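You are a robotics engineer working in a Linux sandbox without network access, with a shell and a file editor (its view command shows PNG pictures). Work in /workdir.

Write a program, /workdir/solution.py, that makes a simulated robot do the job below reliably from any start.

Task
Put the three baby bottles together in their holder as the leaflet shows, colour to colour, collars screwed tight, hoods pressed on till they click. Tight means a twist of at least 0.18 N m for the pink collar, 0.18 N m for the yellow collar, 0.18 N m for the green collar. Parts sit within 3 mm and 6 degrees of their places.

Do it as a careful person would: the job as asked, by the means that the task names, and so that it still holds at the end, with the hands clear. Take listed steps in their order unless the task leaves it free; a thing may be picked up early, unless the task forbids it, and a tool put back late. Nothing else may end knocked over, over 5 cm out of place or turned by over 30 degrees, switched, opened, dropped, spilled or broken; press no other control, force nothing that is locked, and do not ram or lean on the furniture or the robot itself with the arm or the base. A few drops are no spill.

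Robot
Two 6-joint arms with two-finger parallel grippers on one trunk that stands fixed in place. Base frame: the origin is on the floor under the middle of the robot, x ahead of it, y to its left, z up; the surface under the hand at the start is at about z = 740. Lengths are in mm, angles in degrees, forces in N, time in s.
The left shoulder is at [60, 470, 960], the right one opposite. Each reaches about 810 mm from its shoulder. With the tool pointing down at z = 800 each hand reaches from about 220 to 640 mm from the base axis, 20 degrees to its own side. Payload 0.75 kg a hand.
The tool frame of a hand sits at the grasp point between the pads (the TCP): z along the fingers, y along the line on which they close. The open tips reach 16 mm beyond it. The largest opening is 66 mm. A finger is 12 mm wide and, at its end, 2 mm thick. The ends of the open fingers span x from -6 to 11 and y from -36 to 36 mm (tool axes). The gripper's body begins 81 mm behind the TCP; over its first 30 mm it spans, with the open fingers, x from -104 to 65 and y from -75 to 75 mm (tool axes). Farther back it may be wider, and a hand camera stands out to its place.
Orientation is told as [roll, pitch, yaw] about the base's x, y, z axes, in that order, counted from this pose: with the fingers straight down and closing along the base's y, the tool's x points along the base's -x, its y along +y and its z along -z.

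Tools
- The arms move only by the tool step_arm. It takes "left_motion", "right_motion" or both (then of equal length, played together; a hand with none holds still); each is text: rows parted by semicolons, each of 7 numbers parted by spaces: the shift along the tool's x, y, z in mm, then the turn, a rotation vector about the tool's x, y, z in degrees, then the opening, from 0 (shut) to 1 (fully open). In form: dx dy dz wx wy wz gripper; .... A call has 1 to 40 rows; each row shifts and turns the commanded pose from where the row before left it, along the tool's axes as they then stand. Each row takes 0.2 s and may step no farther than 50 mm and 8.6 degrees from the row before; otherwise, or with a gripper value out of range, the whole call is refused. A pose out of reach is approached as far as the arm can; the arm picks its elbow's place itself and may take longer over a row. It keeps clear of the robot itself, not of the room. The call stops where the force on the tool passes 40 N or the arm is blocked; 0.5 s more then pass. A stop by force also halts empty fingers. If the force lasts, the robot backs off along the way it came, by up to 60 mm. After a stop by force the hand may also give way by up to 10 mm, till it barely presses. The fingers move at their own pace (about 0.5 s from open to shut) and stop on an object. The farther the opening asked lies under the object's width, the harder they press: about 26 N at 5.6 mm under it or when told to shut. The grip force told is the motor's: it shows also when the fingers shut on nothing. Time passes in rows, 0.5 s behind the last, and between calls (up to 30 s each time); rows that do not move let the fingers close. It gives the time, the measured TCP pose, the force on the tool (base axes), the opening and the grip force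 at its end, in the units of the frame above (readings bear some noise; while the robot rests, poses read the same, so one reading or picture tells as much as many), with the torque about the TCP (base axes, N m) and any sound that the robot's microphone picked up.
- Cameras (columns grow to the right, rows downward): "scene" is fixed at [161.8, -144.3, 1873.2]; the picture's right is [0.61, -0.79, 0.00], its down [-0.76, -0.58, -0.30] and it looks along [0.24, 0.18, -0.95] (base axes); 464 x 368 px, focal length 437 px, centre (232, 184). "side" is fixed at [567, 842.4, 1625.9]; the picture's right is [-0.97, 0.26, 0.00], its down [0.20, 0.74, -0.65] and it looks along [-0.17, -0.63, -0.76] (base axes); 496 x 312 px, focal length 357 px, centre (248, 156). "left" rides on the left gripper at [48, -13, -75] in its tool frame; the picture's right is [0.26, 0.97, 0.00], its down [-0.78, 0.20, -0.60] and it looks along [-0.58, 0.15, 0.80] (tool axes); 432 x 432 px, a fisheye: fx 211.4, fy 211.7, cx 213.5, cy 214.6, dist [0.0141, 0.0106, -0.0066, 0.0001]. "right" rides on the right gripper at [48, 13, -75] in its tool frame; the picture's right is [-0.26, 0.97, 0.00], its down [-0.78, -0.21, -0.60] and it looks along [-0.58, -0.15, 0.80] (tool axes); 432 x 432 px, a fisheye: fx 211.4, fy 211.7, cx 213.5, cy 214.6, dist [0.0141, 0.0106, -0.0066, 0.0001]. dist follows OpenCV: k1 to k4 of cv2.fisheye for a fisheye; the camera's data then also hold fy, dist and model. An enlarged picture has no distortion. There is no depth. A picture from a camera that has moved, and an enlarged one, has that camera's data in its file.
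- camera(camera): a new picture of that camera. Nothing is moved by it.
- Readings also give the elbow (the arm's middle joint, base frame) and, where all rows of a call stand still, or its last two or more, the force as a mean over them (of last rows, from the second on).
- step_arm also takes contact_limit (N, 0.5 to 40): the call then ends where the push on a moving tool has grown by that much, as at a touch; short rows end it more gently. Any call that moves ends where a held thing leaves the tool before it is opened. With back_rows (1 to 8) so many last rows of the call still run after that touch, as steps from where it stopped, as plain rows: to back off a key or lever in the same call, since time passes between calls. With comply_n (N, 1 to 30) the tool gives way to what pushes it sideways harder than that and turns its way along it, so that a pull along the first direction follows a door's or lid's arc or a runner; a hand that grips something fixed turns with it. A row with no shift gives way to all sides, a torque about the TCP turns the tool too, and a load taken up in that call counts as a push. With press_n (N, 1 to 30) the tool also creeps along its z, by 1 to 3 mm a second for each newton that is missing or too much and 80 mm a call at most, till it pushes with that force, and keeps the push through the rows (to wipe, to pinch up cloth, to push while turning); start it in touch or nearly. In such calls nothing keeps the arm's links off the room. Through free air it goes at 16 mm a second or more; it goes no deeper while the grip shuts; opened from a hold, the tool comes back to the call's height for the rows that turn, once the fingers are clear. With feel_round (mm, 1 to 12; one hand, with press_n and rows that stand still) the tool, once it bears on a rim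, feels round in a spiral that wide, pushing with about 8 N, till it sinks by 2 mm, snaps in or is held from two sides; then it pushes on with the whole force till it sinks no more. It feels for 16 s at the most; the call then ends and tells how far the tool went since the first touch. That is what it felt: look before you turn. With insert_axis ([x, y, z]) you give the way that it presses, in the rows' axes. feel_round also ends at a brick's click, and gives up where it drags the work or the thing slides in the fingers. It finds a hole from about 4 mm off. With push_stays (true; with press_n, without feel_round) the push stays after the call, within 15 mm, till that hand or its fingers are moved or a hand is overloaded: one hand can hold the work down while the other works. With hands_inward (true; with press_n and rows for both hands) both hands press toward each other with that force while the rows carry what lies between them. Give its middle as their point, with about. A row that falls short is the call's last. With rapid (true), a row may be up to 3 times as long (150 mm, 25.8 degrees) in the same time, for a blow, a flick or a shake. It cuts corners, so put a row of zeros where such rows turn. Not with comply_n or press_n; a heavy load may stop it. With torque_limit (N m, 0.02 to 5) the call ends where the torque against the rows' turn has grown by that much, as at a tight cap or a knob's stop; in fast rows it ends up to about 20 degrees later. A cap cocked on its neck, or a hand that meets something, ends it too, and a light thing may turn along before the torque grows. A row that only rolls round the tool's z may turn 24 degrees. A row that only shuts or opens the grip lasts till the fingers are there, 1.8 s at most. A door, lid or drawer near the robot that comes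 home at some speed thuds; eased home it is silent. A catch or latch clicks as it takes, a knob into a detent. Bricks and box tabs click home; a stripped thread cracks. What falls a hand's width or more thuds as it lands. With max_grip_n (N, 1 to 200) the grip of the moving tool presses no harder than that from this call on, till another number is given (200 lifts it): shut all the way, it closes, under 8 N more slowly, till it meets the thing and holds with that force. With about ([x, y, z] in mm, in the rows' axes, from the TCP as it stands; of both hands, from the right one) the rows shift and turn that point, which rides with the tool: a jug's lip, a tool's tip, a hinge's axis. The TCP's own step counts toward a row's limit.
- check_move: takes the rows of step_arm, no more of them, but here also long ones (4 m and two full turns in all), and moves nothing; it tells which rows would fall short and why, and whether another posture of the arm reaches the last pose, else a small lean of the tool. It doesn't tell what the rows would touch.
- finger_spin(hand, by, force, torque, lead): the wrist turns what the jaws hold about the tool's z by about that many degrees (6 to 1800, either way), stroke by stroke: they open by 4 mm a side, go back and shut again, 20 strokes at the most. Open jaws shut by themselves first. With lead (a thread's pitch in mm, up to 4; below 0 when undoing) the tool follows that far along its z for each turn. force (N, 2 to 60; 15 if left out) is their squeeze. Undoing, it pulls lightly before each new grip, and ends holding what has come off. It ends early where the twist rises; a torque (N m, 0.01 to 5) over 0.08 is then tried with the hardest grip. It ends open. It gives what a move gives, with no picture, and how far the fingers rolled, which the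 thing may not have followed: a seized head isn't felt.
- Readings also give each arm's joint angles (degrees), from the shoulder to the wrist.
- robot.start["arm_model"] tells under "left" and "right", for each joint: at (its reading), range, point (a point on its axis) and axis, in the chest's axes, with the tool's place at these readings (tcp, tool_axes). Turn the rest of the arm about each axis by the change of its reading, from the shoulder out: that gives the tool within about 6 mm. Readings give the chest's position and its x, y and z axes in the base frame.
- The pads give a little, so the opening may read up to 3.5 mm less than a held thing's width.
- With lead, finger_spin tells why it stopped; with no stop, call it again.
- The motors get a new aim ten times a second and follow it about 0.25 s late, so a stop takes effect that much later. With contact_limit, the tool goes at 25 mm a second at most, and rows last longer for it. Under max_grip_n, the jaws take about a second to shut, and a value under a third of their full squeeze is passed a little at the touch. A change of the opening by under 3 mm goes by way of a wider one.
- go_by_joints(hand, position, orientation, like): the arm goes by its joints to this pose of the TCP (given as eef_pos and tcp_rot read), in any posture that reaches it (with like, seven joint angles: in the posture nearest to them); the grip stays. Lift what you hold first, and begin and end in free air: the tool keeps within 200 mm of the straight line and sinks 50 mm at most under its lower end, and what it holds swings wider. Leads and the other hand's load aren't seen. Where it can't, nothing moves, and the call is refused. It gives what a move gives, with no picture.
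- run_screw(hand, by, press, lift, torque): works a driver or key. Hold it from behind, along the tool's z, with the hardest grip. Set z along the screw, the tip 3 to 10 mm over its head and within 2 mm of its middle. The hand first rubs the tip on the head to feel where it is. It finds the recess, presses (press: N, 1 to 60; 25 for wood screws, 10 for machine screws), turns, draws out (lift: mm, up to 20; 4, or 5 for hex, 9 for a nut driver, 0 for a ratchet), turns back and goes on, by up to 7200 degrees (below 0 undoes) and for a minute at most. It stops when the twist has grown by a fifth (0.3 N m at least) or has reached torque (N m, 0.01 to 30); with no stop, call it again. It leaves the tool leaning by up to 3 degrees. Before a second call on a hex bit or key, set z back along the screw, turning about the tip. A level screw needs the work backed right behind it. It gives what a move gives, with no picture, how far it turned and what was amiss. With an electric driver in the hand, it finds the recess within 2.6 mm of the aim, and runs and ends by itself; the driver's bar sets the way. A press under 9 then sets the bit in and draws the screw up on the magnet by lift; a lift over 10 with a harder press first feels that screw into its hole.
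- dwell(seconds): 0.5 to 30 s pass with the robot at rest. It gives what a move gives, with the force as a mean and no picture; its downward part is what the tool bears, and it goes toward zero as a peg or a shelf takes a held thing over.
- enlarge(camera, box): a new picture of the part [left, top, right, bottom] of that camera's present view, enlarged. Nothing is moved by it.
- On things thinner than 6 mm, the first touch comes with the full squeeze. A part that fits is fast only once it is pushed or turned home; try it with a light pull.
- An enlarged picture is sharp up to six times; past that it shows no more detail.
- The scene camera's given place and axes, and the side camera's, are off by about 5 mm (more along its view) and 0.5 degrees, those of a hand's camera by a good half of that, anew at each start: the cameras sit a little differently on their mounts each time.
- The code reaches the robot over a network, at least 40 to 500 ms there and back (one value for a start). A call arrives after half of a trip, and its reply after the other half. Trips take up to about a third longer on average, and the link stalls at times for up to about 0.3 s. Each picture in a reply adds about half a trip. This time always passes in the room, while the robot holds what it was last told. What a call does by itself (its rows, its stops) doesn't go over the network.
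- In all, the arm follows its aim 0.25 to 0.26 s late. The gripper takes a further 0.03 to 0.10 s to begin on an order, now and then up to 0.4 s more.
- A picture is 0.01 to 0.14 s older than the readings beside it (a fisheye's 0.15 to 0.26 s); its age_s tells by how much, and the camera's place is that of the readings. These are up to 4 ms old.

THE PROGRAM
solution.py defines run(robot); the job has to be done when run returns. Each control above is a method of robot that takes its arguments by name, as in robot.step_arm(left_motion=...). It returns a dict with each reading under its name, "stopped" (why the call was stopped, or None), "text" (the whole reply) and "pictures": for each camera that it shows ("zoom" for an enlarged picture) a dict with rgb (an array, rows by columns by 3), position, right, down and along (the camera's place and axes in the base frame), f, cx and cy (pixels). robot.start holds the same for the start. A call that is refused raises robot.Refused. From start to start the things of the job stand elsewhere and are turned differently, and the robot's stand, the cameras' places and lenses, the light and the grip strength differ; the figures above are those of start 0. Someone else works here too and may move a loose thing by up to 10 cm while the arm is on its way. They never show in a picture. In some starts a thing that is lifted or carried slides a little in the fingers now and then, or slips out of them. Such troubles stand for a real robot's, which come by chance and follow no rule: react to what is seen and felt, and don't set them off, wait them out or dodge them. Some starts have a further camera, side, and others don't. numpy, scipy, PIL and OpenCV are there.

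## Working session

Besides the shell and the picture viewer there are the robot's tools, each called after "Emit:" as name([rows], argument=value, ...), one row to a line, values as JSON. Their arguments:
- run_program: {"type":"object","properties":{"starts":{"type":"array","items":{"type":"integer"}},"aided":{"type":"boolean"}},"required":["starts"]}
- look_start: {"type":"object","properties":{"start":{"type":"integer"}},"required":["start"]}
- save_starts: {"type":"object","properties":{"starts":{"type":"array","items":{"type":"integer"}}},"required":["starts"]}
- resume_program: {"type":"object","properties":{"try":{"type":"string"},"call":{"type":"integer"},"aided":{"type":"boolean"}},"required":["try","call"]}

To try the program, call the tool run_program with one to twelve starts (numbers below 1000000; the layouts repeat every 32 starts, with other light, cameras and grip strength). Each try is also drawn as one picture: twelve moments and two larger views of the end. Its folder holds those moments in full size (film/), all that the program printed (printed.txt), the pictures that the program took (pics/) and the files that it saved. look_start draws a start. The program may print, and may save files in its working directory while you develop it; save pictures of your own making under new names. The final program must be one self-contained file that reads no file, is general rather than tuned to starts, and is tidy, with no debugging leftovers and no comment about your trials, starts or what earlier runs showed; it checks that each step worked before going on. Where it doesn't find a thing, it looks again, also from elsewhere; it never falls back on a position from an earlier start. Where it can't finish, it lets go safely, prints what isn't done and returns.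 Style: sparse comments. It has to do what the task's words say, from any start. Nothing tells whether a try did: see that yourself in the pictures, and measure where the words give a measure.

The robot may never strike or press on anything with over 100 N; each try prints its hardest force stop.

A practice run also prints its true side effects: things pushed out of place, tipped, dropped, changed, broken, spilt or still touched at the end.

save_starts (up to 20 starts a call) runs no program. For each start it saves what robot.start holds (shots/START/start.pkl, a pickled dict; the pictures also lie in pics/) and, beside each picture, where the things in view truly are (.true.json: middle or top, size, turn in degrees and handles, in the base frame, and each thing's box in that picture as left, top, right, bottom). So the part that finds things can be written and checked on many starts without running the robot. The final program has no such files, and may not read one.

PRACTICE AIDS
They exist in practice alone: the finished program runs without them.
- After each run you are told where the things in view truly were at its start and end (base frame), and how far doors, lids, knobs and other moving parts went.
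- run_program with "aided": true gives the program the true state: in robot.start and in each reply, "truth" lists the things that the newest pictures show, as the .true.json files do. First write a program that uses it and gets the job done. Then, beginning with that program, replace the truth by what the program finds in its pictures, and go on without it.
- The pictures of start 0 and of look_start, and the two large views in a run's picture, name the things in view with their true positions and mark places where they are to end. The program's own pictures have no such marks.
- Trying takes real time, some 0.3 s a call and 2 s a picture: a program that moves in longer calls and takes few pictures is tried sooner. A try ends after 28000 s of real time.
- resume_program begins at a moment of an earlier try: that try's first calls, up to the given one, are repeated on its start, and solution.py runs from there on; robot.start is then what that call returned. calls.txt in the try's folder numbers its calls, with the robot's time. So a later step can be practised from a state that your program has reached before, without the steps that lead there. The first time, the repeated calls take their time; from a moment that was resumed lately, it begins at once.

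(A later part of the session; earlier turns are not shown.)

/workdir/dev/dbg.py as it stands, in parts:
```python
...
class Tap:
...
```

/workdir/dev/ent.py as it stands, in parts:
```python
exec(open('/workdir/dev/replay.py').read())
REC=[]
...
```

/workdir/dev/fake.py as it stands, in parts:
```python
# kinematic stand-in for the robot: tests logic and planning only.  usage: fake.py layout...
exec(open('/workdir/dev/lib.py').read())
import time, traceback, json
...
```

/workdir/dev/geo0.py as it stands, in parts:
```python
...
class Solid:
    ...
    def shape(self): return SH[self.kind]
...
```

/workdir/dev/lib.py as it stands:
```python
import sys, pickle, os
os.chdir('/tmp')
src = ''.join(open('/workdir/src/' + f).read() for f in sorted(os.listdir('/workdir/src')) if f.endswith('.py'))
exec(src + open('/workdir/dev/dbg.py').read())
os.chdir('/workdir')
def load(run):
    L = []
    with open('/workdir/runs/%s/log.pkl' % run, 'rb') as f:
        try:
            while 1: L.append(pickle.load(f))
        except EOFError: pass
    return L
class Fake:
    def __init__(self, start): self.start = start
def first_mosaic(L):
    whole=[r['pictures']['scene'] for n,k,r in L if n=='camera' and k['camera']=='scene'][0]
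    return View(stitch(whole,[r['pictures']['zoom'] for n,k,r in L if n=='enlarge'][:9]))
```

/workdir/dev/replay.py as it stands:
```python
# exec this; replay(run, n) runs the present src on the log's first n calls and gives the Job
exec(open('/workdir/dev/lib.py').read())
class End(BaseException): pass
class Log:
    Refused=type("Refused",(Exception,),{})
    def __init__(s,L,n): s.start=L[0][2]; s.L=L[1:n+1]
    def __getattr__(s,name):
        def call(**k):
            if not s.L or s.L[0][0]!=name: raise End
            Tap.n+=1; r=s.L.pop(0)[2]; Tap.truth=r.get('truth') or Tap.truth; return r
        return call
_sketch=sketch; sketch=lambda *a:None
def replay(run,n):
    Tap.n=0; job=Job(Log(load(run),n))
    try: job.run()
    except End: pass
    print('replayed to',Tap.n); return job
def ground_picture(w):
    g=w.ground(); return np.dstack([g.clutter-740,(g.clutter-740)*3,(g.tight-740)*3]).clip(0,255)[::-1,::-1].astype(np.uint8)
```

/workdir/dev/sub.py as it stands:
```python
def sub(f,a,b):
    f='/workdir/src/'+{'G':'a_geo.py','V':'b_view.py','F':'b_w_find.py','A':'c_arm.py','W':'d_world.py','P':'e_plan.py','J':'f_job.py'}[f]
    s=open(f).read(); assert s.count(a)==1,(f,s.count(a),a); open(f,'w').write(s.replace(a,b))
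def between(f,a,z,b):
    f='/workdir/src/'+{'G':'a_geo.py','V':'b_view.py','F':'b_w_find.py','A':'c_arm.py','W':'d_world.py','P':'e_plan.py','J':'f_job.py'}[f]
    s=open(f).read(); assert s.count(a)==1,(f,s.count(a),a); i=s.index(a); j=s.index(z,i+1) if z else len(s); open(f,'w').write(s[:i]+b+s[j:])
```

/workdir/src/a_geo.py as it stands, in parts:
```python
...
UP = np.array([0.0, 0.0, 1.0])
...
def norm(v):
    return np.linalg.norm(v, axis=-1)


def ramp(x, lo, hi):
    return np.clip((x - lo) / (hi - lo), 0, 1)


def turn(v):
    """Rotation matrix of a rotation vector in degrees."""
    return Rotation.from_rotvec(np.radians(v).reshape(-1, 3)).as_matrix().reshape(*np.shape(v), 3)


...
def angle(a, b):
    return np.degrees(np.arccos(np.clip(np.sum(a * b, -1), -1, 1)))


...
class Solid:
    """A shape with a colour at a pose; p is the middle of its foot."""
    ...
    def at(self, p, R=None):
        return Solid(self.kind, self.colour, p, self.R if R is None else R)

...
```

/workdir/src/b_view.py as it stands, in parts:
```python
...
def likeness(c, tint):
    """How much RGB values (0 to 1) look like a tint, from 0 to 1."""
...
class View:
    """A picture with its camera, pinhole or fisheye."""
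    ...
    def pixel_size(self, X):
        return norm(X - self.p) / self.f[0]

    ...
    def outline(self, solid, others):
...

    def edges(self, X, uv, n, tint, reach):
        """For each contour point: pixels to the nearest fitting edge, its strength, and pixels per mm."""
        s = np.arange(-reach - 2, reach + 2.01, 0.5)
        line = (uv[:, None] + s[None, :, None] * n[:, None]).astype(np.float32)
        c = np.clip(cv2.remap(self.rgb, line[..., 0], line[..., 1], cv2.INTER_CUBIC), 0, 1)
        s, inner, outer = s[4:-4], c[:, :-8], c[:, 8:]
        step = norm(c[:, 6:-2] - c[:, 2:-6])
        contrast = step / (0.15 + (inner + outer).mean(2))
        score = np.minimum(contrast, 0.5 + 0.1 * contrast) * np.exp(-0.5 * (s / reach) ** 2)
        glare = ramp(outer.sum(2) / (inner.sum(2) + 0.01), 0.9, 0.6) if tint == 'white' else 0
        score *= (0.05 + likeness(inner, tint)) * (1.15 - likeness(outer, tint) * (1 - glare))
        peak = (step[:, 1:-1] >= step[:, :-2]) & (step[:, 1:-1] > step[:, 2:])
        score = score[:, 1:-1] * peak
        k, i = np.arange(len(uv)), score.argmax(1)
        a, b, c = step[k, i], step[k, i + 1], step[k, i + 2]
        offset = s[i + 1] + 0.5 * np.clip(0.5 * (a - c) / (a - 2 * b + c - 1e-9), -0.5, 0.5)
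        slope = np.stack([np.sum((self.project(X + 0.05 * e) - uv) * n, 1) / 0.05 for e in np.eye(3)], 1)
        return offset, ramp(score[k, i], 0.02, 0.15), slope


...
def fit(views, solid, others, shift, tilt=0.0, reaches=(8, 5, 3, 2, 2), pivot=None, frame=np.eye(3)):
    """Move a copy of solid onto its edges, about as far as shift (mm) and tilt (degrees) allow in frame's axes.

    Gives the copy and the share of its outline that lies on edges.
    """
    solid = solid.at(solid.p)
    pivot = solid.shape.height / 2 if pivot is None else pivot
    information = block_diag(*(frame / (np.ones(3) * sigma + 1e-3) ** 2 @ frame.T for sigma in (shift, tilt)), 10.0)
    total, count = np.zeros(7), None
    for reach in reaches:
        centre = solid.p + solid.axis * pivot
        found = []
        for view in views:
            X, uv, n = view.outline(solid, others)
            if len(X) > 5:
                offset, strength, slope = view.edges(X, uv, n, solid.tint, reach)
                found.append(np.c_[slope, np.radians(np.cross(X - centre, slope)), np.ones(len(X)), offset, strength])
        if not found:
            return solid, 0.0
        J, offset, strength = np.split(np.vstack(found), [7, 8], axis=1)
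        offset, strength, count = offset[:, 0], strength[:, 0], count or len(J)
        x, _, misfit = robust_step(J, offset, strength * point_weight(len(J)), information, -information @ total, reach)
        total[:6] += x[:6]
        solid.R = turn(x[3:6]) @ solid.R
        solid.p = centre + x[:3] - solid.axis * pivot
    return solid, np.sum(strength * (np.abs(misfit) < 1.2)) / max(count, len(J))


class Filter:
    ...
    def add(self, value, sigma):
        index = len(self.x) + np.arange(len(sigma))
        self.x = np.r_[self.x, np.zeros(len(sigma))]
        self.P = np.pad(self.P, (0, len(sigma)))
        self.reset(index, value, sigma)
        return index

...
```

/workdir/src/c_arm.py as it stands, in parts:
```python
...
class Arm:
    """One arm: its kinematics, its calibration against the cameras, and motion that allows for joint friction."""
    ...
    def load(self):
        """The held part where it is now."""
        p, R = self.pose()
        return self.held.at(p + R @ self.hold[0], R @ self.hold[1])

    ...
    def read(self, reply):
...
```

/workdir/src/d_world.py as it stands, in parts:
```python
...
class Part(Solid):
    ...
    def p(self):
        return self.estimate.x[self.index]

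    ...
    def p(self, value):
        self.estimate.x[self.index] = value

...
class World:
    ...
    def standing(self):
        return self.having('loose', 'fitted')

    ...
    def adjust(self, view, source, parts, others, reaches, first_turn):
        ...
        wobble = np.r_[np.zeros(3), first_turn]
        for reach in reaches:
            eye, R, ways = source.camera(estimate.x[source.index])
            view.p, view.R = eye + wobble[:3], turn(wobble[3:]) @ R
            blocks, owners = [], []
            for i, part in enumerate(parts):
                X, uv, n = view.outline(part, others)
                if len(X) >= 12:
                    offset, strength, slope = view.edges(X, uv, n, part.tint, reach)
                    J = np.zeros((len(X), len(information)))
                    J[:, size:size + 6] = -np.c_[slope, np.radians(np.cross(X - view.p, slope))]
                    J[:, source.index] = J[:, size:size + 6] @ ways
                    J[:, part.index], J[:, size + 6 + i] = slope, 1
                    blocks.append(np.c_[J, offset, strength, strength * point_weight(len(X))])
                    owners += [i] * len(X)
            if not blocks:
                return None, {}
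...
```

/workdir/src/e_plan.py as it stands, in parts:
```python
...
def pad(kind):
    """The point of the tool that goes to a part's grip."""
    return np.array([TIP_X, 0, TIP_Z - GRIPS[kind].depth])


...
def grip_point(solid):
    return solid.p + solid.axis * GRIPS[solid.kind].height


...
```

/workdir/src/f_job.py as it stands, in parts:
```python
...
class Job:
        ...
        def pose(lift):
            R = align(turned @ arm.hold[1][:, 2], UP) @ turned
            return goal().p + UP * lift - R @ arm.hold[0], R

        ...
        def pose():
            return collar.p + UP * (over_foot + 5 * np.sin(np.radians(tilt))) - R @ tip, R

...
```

View /tmp/m.png

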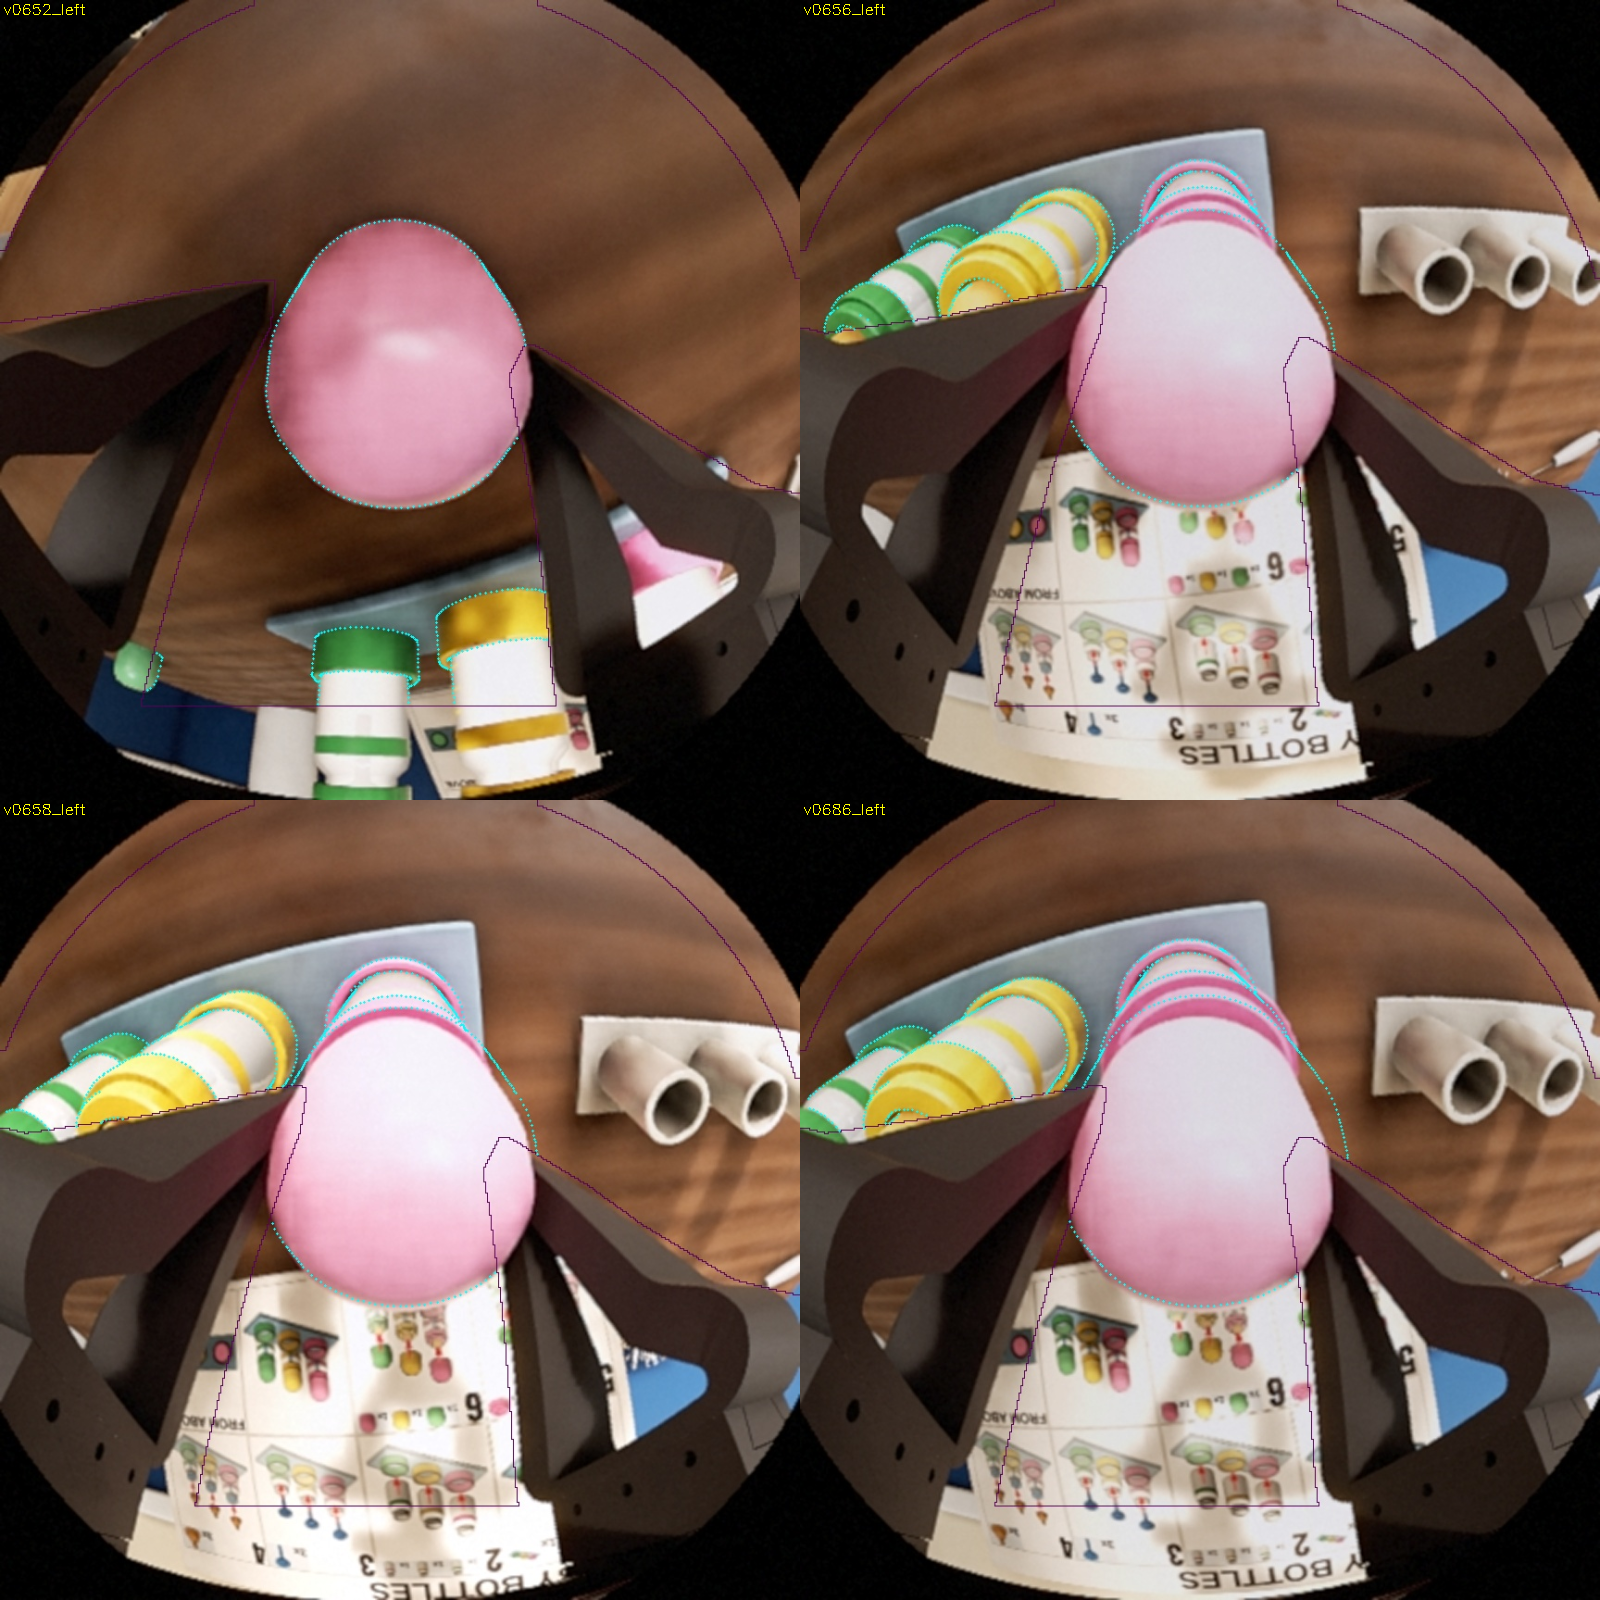

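```bash
cd /workdir; cat > dev/heldset.py <<'E'
# heldset.py runs...: store every held-part view and every near view of a hood
exec(open('/workdir/dev/replay.py').read())
import copy
def snap(s): return (s.kind,s.colour,s.p.copy(),s.R.copy())
def vsnap(v): return dict(rgb=(v.rgb*255).round().astype(np.uint8),p=v.p.copy(),R=v.R.copy(),dist=v.dist,f=v.f,c=v.c,blind=v.blind.copy())
for run in sys.argv[1:]:
    D=[]; first={}
    fh=World.find_held; sh=Arm.set_hold
    def find_held(self,arm,view):
        d=dict(run=run,n=Tap.n,view=vsnap(view),pose=arm.pose(),prior=snap(arm.load()),others=[snap(s) for s in self.standing()],truth=Tap.truth,width=arm.width,side=arm.side,gripped=first['hold'],grip_n=first['n'])
        first['in']=True
        r=fh(self,arm,view); first['in']=False; d['after']=snap(r); d['raw']=(view.p.copy(),view.R.copy()); D.append((d,view)); return r
    def set_hold(self,solid):
        sh(self,solid)
        if not first.get('in'): first['hold']=self.hold; first['n']=Tap.n
    World.find_held=find_held; Arm.set_hold=set_hold
    replay(run,10**6)
    World.find_held=fh; Arm.set_hold=sh
    for d,v in D: d['placed']=(v.p.copy(),v.R.copy())
    pickle.dump([d for d,v in D],open('/tmp/held_%s.pkl'%run,'wb')); print(run,len(D))
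E
export OMP_NUM_THREADS=1 OPENBLAS_NUM_THREADS=1; (python3 dev/heldset.py 025_start33 025_start34 025_start42 > /tmp/a.txt 2>&1 &  python3 dev/heldset.py 025_start37 025_start39 025_start41 > /tmp/b.txt 2>&1; wait); cat /tmp/a.txt /tmp/b.txt; python3 - <<'E'
import pickle
D=pickle.load(open('/tmp/held_025_start33.pkl','rb')); print([t for t in D[-1]['truth'] if 'hood' in t['name']][0])
E
```

```text
Trying again: the grip on the green collar is wrong.
Trying again: the pink hood would not go down.
Trying again: the pink hood would not go down.
Trying again: the pink hood would not go down.
All three bottles are assembled.
replayed to 969
025_start33 74
Trying again: the teat isn't where it was.
All three bottles are assembled.
replayed to 616
025_start34 45
All three bottles are assembled.
replayed to 478
025_start42 33
All three bottles are assembled.
replayed to 616
025_start37 39
All three bottles are assembled.
replayed to 739
025_start39 48
All three bottles are assembled.
replayed to 587
025_start41 40
{'name': 'pink hood', 'centre': [525.0, 267.0, 887.0], 'size': [53.0, 53.0, 49.0], 'yaw': 171.0, 'tilt': 0, 'foot_top_z': [862.0, 911.0]}
```

```bash
cd /workdir; cat > dev/heldlib.py <<'E'
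exec(open('/workdir/dev/lib.py').read())
import glob
def unsnap(s): return Solid(*s)
def unview(d):
    v=View.__new__(View); v.__dict__.update(d); v.rgb=d['rgb'].astype(np.float32)/255; v.support={}; return v
def heldset(kind=None,pat='*'):
    for f in sorted(glob.glob('/tmp/held_%s.pkl'%pat)):
        for d in pickle.load(open(f,'rb')):
            if kind in (None,d['prior'][0]): yield d
def crop(v,solid,others,half=110,scale=2,label=''):
    im=cv2.resize((v.rgb[...,::-1]*255).astype(np.uint8),None,fx=scale,fy=scale,interpolation=cv2.INTER_CUBIC)
    for u in v.outline(solid,others)[1]: cv2.circle(im,tuple(np.round((u+.5)*scale-.5).astype(int)),1,(255,100,0),-1)
    im=im[(195-half)*scale:(195+half)*scale,(213-half)*scale:(213+half)*scale].copy()
    cv2.putText(im,label,(3,16),0,0.6,(0,255,255),2); return im
def sheet(ims,cols,w=1600):
    while len(ims)%cols: ims.append(ims[0]*0)
    m=np.vstack([np.hstack(ims[i:i+cols]) for i in range(0,len(ims),cols)]); s=w/m.shape[1]
    cv2.imwrite('/tmp/m.png',cv2.resize(m,None,fx=s,fy=s,interpolation=cv2.INTER_AREA))
E
cat > /tmp/t.py <<'E'
exec(open('/workdir/dev/heldlib.py').read())
ims=[];seen=set()
for d in heldset('hood'):
    k=(d['run'],d['grip_n'])
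    if k in seen: continue
    if d['n']-d['grip_n']<5: continue
    seen.add(k); ims.append(crop(unview(d['view']),unsnap(d['after']),[],label='%s %d'%(d['run'][-2:],d['n'])))
print(len(ims)); sheet(ims,6)
E
python3 /tmp/t.py
```

```text
19
```

View /tmp/m.png

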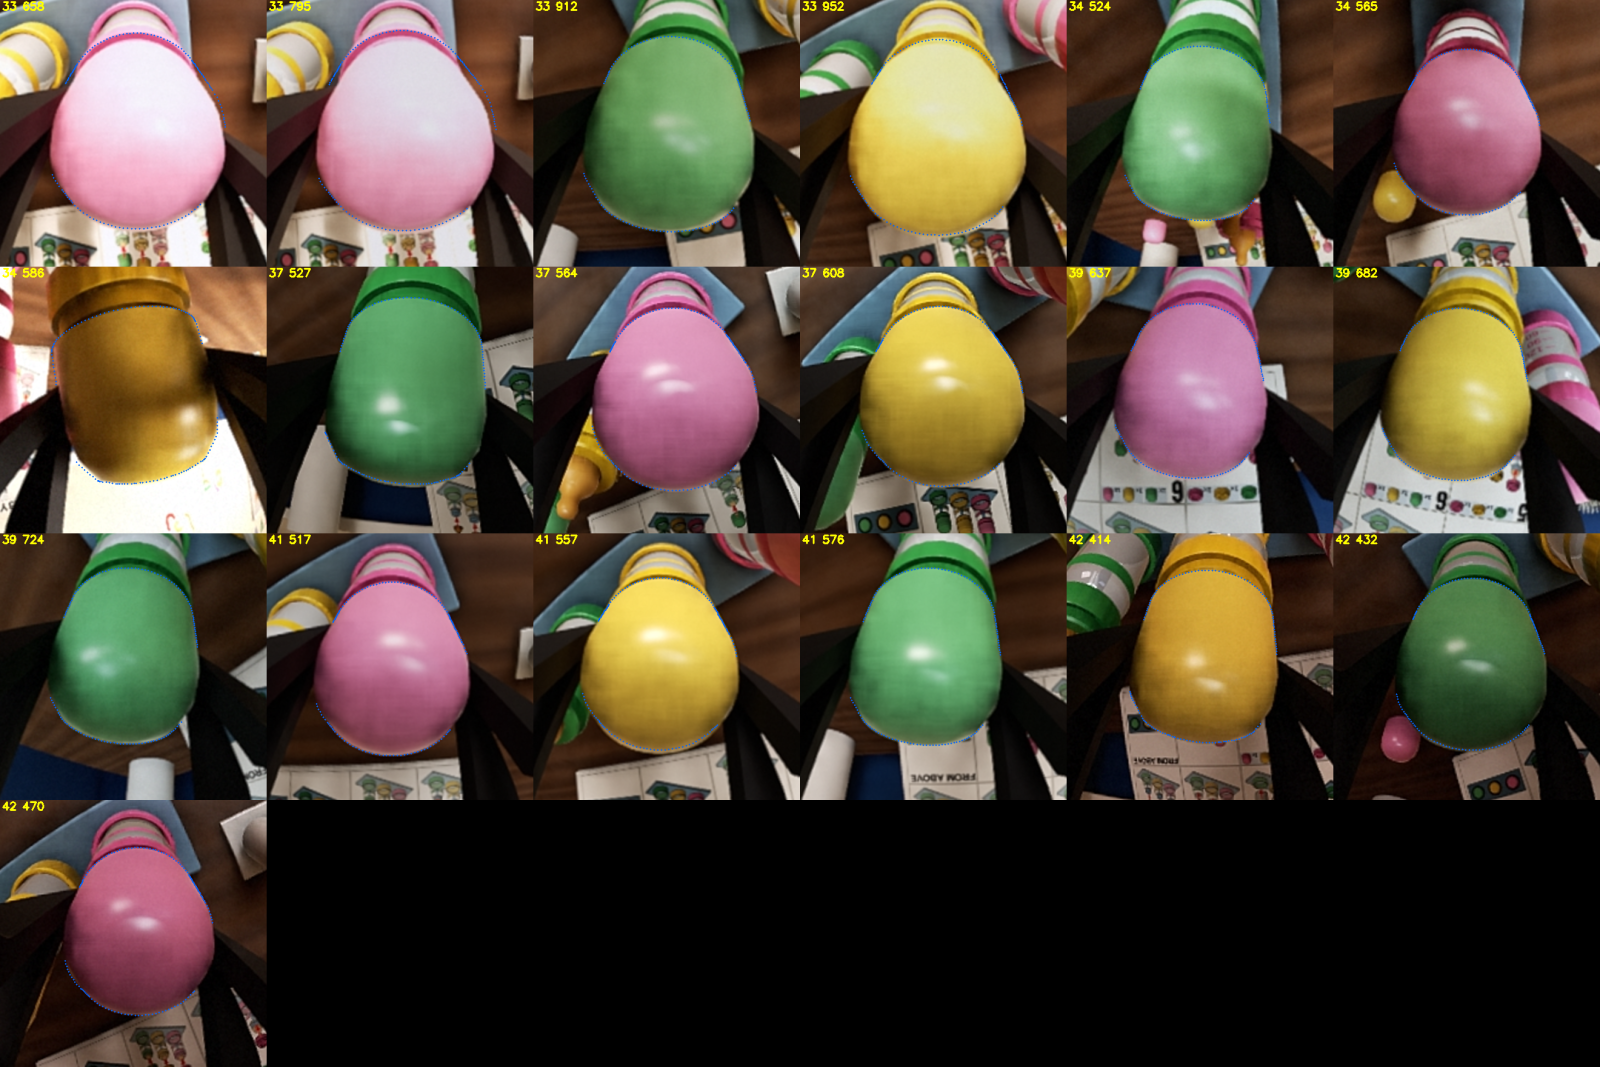

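```bash
cd /workdir; cp -r src src_025; cat > /tmp/e.py <<'E'
exec(open('/workdir/dev/sub.py').read())
sub('V','''    def edges(self, X, uv, n, tint, reach):
        """For each contour point: pixels to the nearest fitting edge, its strength, and pixels per mm."""''','''    def is_smooth(self, solid):
        """Whether the solid shows so large and plain that the first edge from inside is its outline."""
        return solid.kind == 'hood' and solid.lean < 45 and self.pixel_size(solid.middle) < 0.75

    def edges(self, X, uv, n, tint, reach, smooth=False):
        """For each contour point: pixels to the nearest fitting edge, its strength, and pixels per mm."""''')
sub('V','''        glare = ramp(outer.sum(2) / (inner.sum(2) + 0.01), 0.9, 0.6) if tint == 'white' else 0
        score *= (0.05 + likeness(inner, tint)) * (1.15 - likeness(outer, tint) * (1 - glare))
''','''        if smooth:
            passed = np.pad(np.cumsum(np.maximum(contrast - 0.03, 0), 1), ((0, 0), (4, 0)))[:, :-4]
            score *= (0.05 + np.maximum(likeness(inner, tint), ramp(inner.min(2), 0.6, 0.75))) * np.exp(-passed / 0.15)
        else:
            glare = ramp(outer.sum(2) / (inner.sum(2) + 0.01), 0.9, 0.6) if tint == 'white' else 0
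            score *= (0.05 + likeness(inner, tint)) * (1.15 - likeness(outer, tint) * (1 - glare))
''')
sub('V','view.edges(X, uv, n, solid.tint, reach)','view.edges(X, uv, n, solid.tint, reach, view.is_smooth(solid))')
sub('W','view.edges(X, uv, n, part.tint, reach)','view.edges(X, uv, n, part.tint, reach, view.is_smooth(part))')
E
python3 /tmp/e.py
cat > dev/heldeval.py <<'E'
exec(open('/workdir/dev/heldlib.py').read())
kind=sys.argv[1]; verbose=len(sys.argv)>2
class FA:
    def pose(s): return s._p
    load=Arm.load; set_hold=Arm.set_hold
class FW:
    def standing(s): return s.o
msgs=[]
def note(*a): msgs.append(a)
last=None; rows=[]; ims=[]
for d in heldset(kind):
    k=(d['run'],d['grip_n'])
    if k!=last: a=FA(); a.hold=d['gripped']; a.held=unsnap(d['prior'])
    a._p=d['pose']; w=FW(); w.o=[unsnap(s) for s in d['others']]; v=unview(d['view'])
    s=World.find_held(w,a,v)
    def err(s):
        Q=d['placed'][1]@d['raw'][1].T; m=d['placed'][0]+Q@(s.middle-d['raw'][0]); ax=Q@s.axis
        ts=[t for t in d['truth'] if kind in t['name']]
        t=min(ts,key=lambda t:norm(np.array(t['centre'])-m))
        if norm(np.array(t['centre'])-m)>15: return None
        # world offset of the estimate from fitted things
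        off=np.mean([min((np.array(u['centre'])-o.middle for u in d['truth'] if 'bottle' in u['name'] and 'brush' not in u['name']),key=norm) for o in w.o if o.kind=='bottle'] or [np.zeros(3)],0)
        if norm(off)>12: return None
        return np.r_[d['pose'][1].T@(m+off-t['centre']),angle(ax,UP),t['tilt']]
    e0,e1=err(unsnap(d['after'])),err(s)
    if e0 is not None and e1 is not None:
        rows.append(np.r_[e0,e1,[float(x) for x in msgs[-1][0].split()[1:3]]])
        if verbose and (k!=last or abs(e1[:3]).max()>1.8 or abs(e1[3]-e1[4])>2.5): print(d['run'][-2:],d['n'],e0,e1,msgs[-1][0])
    if k!=last or sys.argv[-1]=='all': ims.append(crop(v,s,[],label='%s %d'%(d['run'][-2:],d['n'])))
    last=k
R=np.array(rows); np.set_printoptions(precision=2)
print(len(R),'old mean',R[:,:3].mean(0),'sd',R[:,:3].std(0),'tilt rms',np.sqrt(np.mean((R[:,3]-R[:,4])**2)).round(2),'| new mean',R[:,5:8].mean(0),'sd',R[:,5:8].std(0),'tilt rms',np.sqrt(np.mean((R[:,8]-R[:,9])**2)).round(2),'support',np.percentile(R[:,10:].max(1),[0,10,50]))
sheet(ims[:36],6)
E
export OMP_NUM_THREADS=1; python3 dev/heldeval.py hood v
```

```text
33 57 [ 1.7 -2.6  0.1  0.4  1. ] [ 1.7 -2.6  0.2  0.4  1. ] held 0.85 0.65
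33 656 [ 2.  -0.5 -1.   1.   0. ] [-0.  -0.2  0.5  0.7  0. ] held 0.81 0.70
33 680 [ 7.3 -1.9 -3.5  0.7  4. ] [ 1.8 -0.9  0.8  3.9  4. ] held 0.84 0.82
33 686 [ 5.2 -2.8 -2.9  0.6  4. ] [-0.  -2.   1.   3.6  4. ] held 0.85 0.84
33 737 [ 3.1  0.  -1.   0.3  4. ] [ 1.  -0.4  1.   6.6  4. ] held 0.79 0.80
33 775 [ 0.3  0.4 -1.5  2.9  5. ] [ 1.4 -0.7 -0.1  9.1  5. ] held 0.86 0.85
33 793 [ 1.3 -0.6 -0.3  1.3  1. ] [0.3 0.  0.4 0.7 1. ] held 0.77 0.64
33 800 [ 5.1 -2.3 -1.7  0.8  4. ] [ 0.4 -1.6  1.8  2.6  4. ] held 0.74 0.76
33 892 [1.4 0.9 0.1 0.5 0. ] [1.7 0.9 1.8 0.6 0. ] held 0.79 0.57
33 910 [-0.2  0.2  1.7  0.4  0. ] [-0.4  0.5  2.6  0.5  0. ] held 0.85 0.85
33 932 [0.2 0.9 0.1 0.7 0. ] [0.6 1.2 1.4 1.  0. ] held 0.84 0.83
33 950 [-0.2  0.9  0.5  2.3  0. ] [-0.4  0.9  0.9  0.7  0. ] held 0.59 0.50
33 959 [1.4 0.4 2.  2.2 7. ] [2.1 0.3 1.8 0.9 7. ] held 0.66 0.66
34 522 [ 0.5 -0.3 -0.3  1.   1. ] [ 0.5 -0.3 -0.2  0.9  1. ] held 0.88 0.90
34 543 [-0.  -0.6 -0.9  0.9  0. ] [-0.3 -0.3  0.6  1.2  0. ] held 0.71 0.40
34 563 [-0.4  1.2  0.9  0.7  0. ] [-0.4  1.2  0.9  0.7  0. ] held 0.90 0.55
34 565 [0.  0.9 0.9 0.2 1. ] [-0.4  1.6  2.3  1.6  1. ] held 0.81 0.56
34 584 [ 0.3  0.2 -0.9  0.5  0. ] [-0.1  0.5  3.4  1.7  0. ] held 0.43 0.41
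34 586 [-0.2  0.4 -1.3  0.6  0. ] [-1.   0.6  4.2  0.9  0. ] held 0.47 0.15
37 525 [0.4 0.7 0.8 0.6 0. ] [0.1 0.9 2.8 1.9 0. ] held 0.64 0.45
37 527 [0.4 0.4 0.1 0.3 0. ] [-0.   0.8  2.4  2.1  0. ] held 0.57 0.49
37 544 [-0.6  0.3  0.9  1.   0. ] [-0.8  0.4  1.2  1.   0. ] held 0.67 0.32
37 562 [ 0.2  0.4 -0.3  1.   1. ] [ 0.2  0.4 -0.3  1.   1. ] held 0.88 0.65
37 588 [0.4 0.3 0.2 1.2 0. ] [0.4 0.2 0.3 1.1 0. ] held 0.85 0.29
37 606 [-0.3  0.1  0.3  0.3  0. ] [-0.3 -0.   0.5  0.6  0. ] held 0.85 0.51
39 617 [ 0.2  0.8 -0.7  0.5  1. ] [0.4 0.8 0.8 0.7 1. ] held 0.82 0.81
39 635 [-0.3  0.4  1.5  0.5  0. ] [-0.3  0.4  1.6  0.4  0. ] held 0.87 0.88
39 660 [ 0.6  0.4 -1.   0.5  0. ] [0.  0.4 0.9 1.1 0. ] held 0.66 0.45
39 680 [0.1 0.1 1.2 0.4 0. ] [0.  0.1 1.4 0.5 0. ] held 0.74 0.76
39 703 [ 0.5  0.8 -1.3  0.6  0. ] [0.  0.6 0.8 1.  0. ] held 0.72 0.36
39 722 [0.1 0.5 0.8 0.4 0. ] [-0.1  0.8  2.5  0.5  0. ] held 0.86 0.59
41 37 [ 2.7 -2.  -1.   1.7  1. ] [ 2.3 -1.9  0.5  0.2  1. ] held 0.90 0.45
41 497 [-0.8  1.9 -0.6  0.7  1. ] [-0.6  2.   0.7  1.   1. ] held 0.88 0.57
41 515 [-0.6  0.8 -0.3  0.4  0. ] [-0.8  1.2  0.8  1.3  0. ] held 0.78 0.56
41 517 [-0.3  0.9  0.1  0.7  0. ] [-0.3  0.9  1.8  0.5  0. ] held 0.84 0.73
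41 537 [-0.6  2.9  1.1  0.8  0. ] [-0.6  2.9  1.2  0.7  0. ] held 0.85 0.27
41 555 [0.2 1.1 1.3 0.7 0. ] [0.2 1.1 1.6 0.7 0. ] held 0.76 0.62
41 557 [0.4 0.6 2.1 0.6 0. ] [0.3 0.6 2.3 0.9 0. ] held 0.78 0.63
41 574 [ 1.1 -0.4  0.5  0.1  0. ] [ 1.1 -0.1  1.3  0.6  0. ] held 0.90 0.87
42 412 [-0.2  0.9  0.2  0.4  0. ] [-0.2  1.   0.3  0.5  0. ] held 0.87 0.45
42 430 [0.8 0.2 1.2 0.1 1. ] [1.  0.  1.8 1.2 1. ] held 0.71 0.58
42 450 [-0.7  2.3 -1.7  0.8  0. ] [-1.   2.4  1.1  0.7  0. ] held 0.61 0.46
42 468 [-0.3  1.5  0.3  0.6  1. ] [-0.2  1.5  1.5  0.8  1. ] held 0.89 0.66
82 old mean [ 2.02 -0.18 -0.87] sd [2.72 1.16 1.76] tilt rms 2.33 | new mean [0.24 0.17 1.12] sd [0.7  0.9  0.79] tilt rms 1.21 support [0.43 0.66 0.81]
```

```bash
cd /workdir; export OMP_NUM_THREADS=1; cp src/b_view.py /tmp/V.py
for prm in "0.03 4 0.5" "0.06 6 0.3" "0.1 6 0.3" "0.1 6 1.0" "0.1 8 0.5" "0.15 6 0.5" "0.05 8 1.5" "0.1 6 100"; do set -- $prm; sed -e "s/contrast - 0.03, 0), 1), ((0, 0), (4, 0)))\[:, :-4\]/contrast - $1, 0), 1), ((0, 0), ($2, 0)))[:, :-$2]/; s#passed / 0.15#passed / $3#" /tmp/V.py > src/b_view.py; echo $prm $(python3 dev/heldeval.py hood | sed 's/.*| //'); done; cp /tmp/V.py src/b_view.py
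```

```text
0.03 4 0.5 new mean [0.26 0.13 0.64] sd [0.66 0.86 0.83] tilt rms 1.09 support [0.58 0.73 0.88]
0.06 6 0.3 new mean [0.28 0.12 0.61] sd [0.66 0.86 0.82] tilt rms 1.11 support [0.61 0.73 0.89]
0.1 6 0.3 new mean [0.26 0.13 0.55] sd [0.64 0.86 0.84] tilt rms 0.94 support [0.66 0.74 0.9 ]
0.1 6 1.0 new mean [0.27 0.11 0.43] sd [0.64 0.85 0.83] tilt rms 0.91 support [0.66 0.73 0.89]
0.1 8 0.5 new mean [0.27 0.11 0.41] sd [0.65 0.85 0.84] tilt rms 0.93 support [0.66 0.73 0.89]
0.15 6 0.5 new mean [0.28 0.1 0.43] sd [0.65 0.84 0.83] tilt rms 1.07 support [0.65 0.73 0.89]
0.05 8 1.5 new mean [0.27 0.11 0.41] sd [0.65 0.85 0.84] tilt rms 0.92 support [0.67 0.72 0.89]
0.1 6 100 new mean [0.29 0.1 0.4 ] sd [0.65 0.85 0.82] tilt rms 0.86 support [0.58 0.72 0.89]
```

```bash
cd /workdir; export OMP_NUM_THREADS=1; cat > dev/heldpert.py <<'E'
# convergence of find_held from a wrong prior
exec(open('/workdir/dev/heldlib.py').read())
class FA:
    def pose(s): return s._p
    load=Arm.load; set_hold=Arm.set_hold
class FW:
    def standing(s): return s.o
def note(*a): pass
rng=np.random.default_rng(0)
for kind in sys.argv[1:]:
    E=[]; last=None; cnt=0
    for d in heldset(kind):
        k=(d['run'],d['grip_n'])
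        if k!=last: a=FA(); a.hold=d['gripped']; a.held=unsnap(d['prior']); cnt=0
        last=k; cnt+=1
        a._p=d['pose']; w=FW(); w.o=[unsnap(s) for s in d['others']]; v=unview(d['view'])
        s=World.find_held(w,a,v)
        if cnt>2: continue
        for mm,deg in ((3,0),(6,0),(0,10),(3,8),(0,20)):
            b=FA(); b._p=a._p; b.held=a.held; R=a._p[1]; th=rng.uniform(0,6.28)
            piv=grip_point(s); T=turn(R[:,1]*deg*rng.choice([-1,1]))
            b.set_hold(s.at(piv+T@(s.p-piv)+mm*(R[:,0]*np.cos(th)+R[:,2]*np.sin(th)),T@s.R))
            r=World.find_held(w,b,v); e1=norm(r.p-s.p); r=World.find_held(w,b,v)
            E.append((e1,norm(r.p-s.p),angle(r.axis,s.axis)))
    E=np.array(E).reshape(-1,5,3); np.set_printoptions(precision=2)
    print(kind,len(E),'bad after one',(E[...,0]>1.5).mean(0),'after two',(E[...,1]>1.5).mean(0),'tilt>3',(E[...,2]>3).mean(0))
E
for prm in "0.1 8 0.5" "0.1 6 100"; do set -- $prm; sed -e "s/contrast - 0.03, 0), 1), ((0, 0), (4, 0)))\[:, :-4\]/contrast - $1, 0), 1), ((0, 0), ($2, 0)))[:, :-$2]/; s#passed / 0.15#passed / $3#" /tmp/V.py > src/b_view.py; echo $prm $(python3 dev/heldpert.py hood); done; sed -e "s/contrast - 0.03, 0), 1), ((0, 0), (4, 0)))\[:, :-4\]/contrast - 0.1, 0), 1), ((0, 0), (8, 0)))[:, :-8]/; s#passed / 0.15#passed / 0.5#" /tmp/V.py > src/b_view.py;  python3 dev/heldpert.py collar teat & python3 dev/heldpert.py vent bottle; wait
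```

```text
0.1 8 0.5 hood 51 bad after one [0.02 0.06 0.06 0.08 0.08] after two [0. 0.02 0.02 0.02 0.06] tilt>3 [0. 0.02 0.14 0.1 0.06]
0.1 6 100 hood 51 bad after one [0.06 0.14 0.18 0.12 0.18] after two [0.02 0.08 0.1 0.02 0.12] tilt>3 [0.02 0.1 0.25 0.1 0.14]
vent 37 bad after one [0.11 0.43 0.62 0.76 0.49] after two [0.11 0.32 0.57 0.68 0.46] tilt>3 [0.   0.05 0.32 0.43 0.3 ]
bottle 36 bad after one [0.   0.14 0.53 0.25 0.92] after two [0.   0.   0.42 0.14 0.89] tilt>3 [0.   0.   0.39 0.11 0.89]
collar 46 bad after one [0.   0.11 0.   0.04 0.39] after two [0.   0.07 0.   0.   0.39] tilt>3 [0.   0.04 0.07 0.04 0.41]
teat 45 bad after one [0.09 0.47 0.4  0.22 0.47] after two [0.09 0.36 0.42 0.24 0.38] tilt>3 [0.   0.13 0.44 0.27 0.4 ]
```

```bash
cd /workdir; export OMP_NUM_THREADS=1; for k in vent teat bottle collar; do python3 dev/heldeval.py $k | sed 's/.*| //'; cp /tmp/m.png /tmp/m_$k.png; done; python3 - <<'E'
import cv2,numpy as np
cv2.imwrite('/tmp/m.png',np.vstack([cv2.imread('/tmp/m_%s.png'%k)[:267*(2 if k in('vent','teat') else 1)] for k in ('vent','teat','bottle','collar')]))
E
```

```text
new mean [-0.3   0.09  0.07] sd [0.7  0.61 1.01] tilt rms 1.01 support [0.47 0.6  0.73]
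new mean [0.34 0.13 0.04] sd [0.69 0.73 0.72] tilt rms 0.68 support [0.48 0.72 0.77]
new mean [ 0.34 -0.22 -0.29] sd [1.03 0.94 0.65] tilt rms 0.51 support [0.65 0.71 0.82]
new mean [-0.17  0.32  0.89] sd [0.54 0.69 0.76] tilt rms 1.3 support [0.48 0.59 0.68]
```

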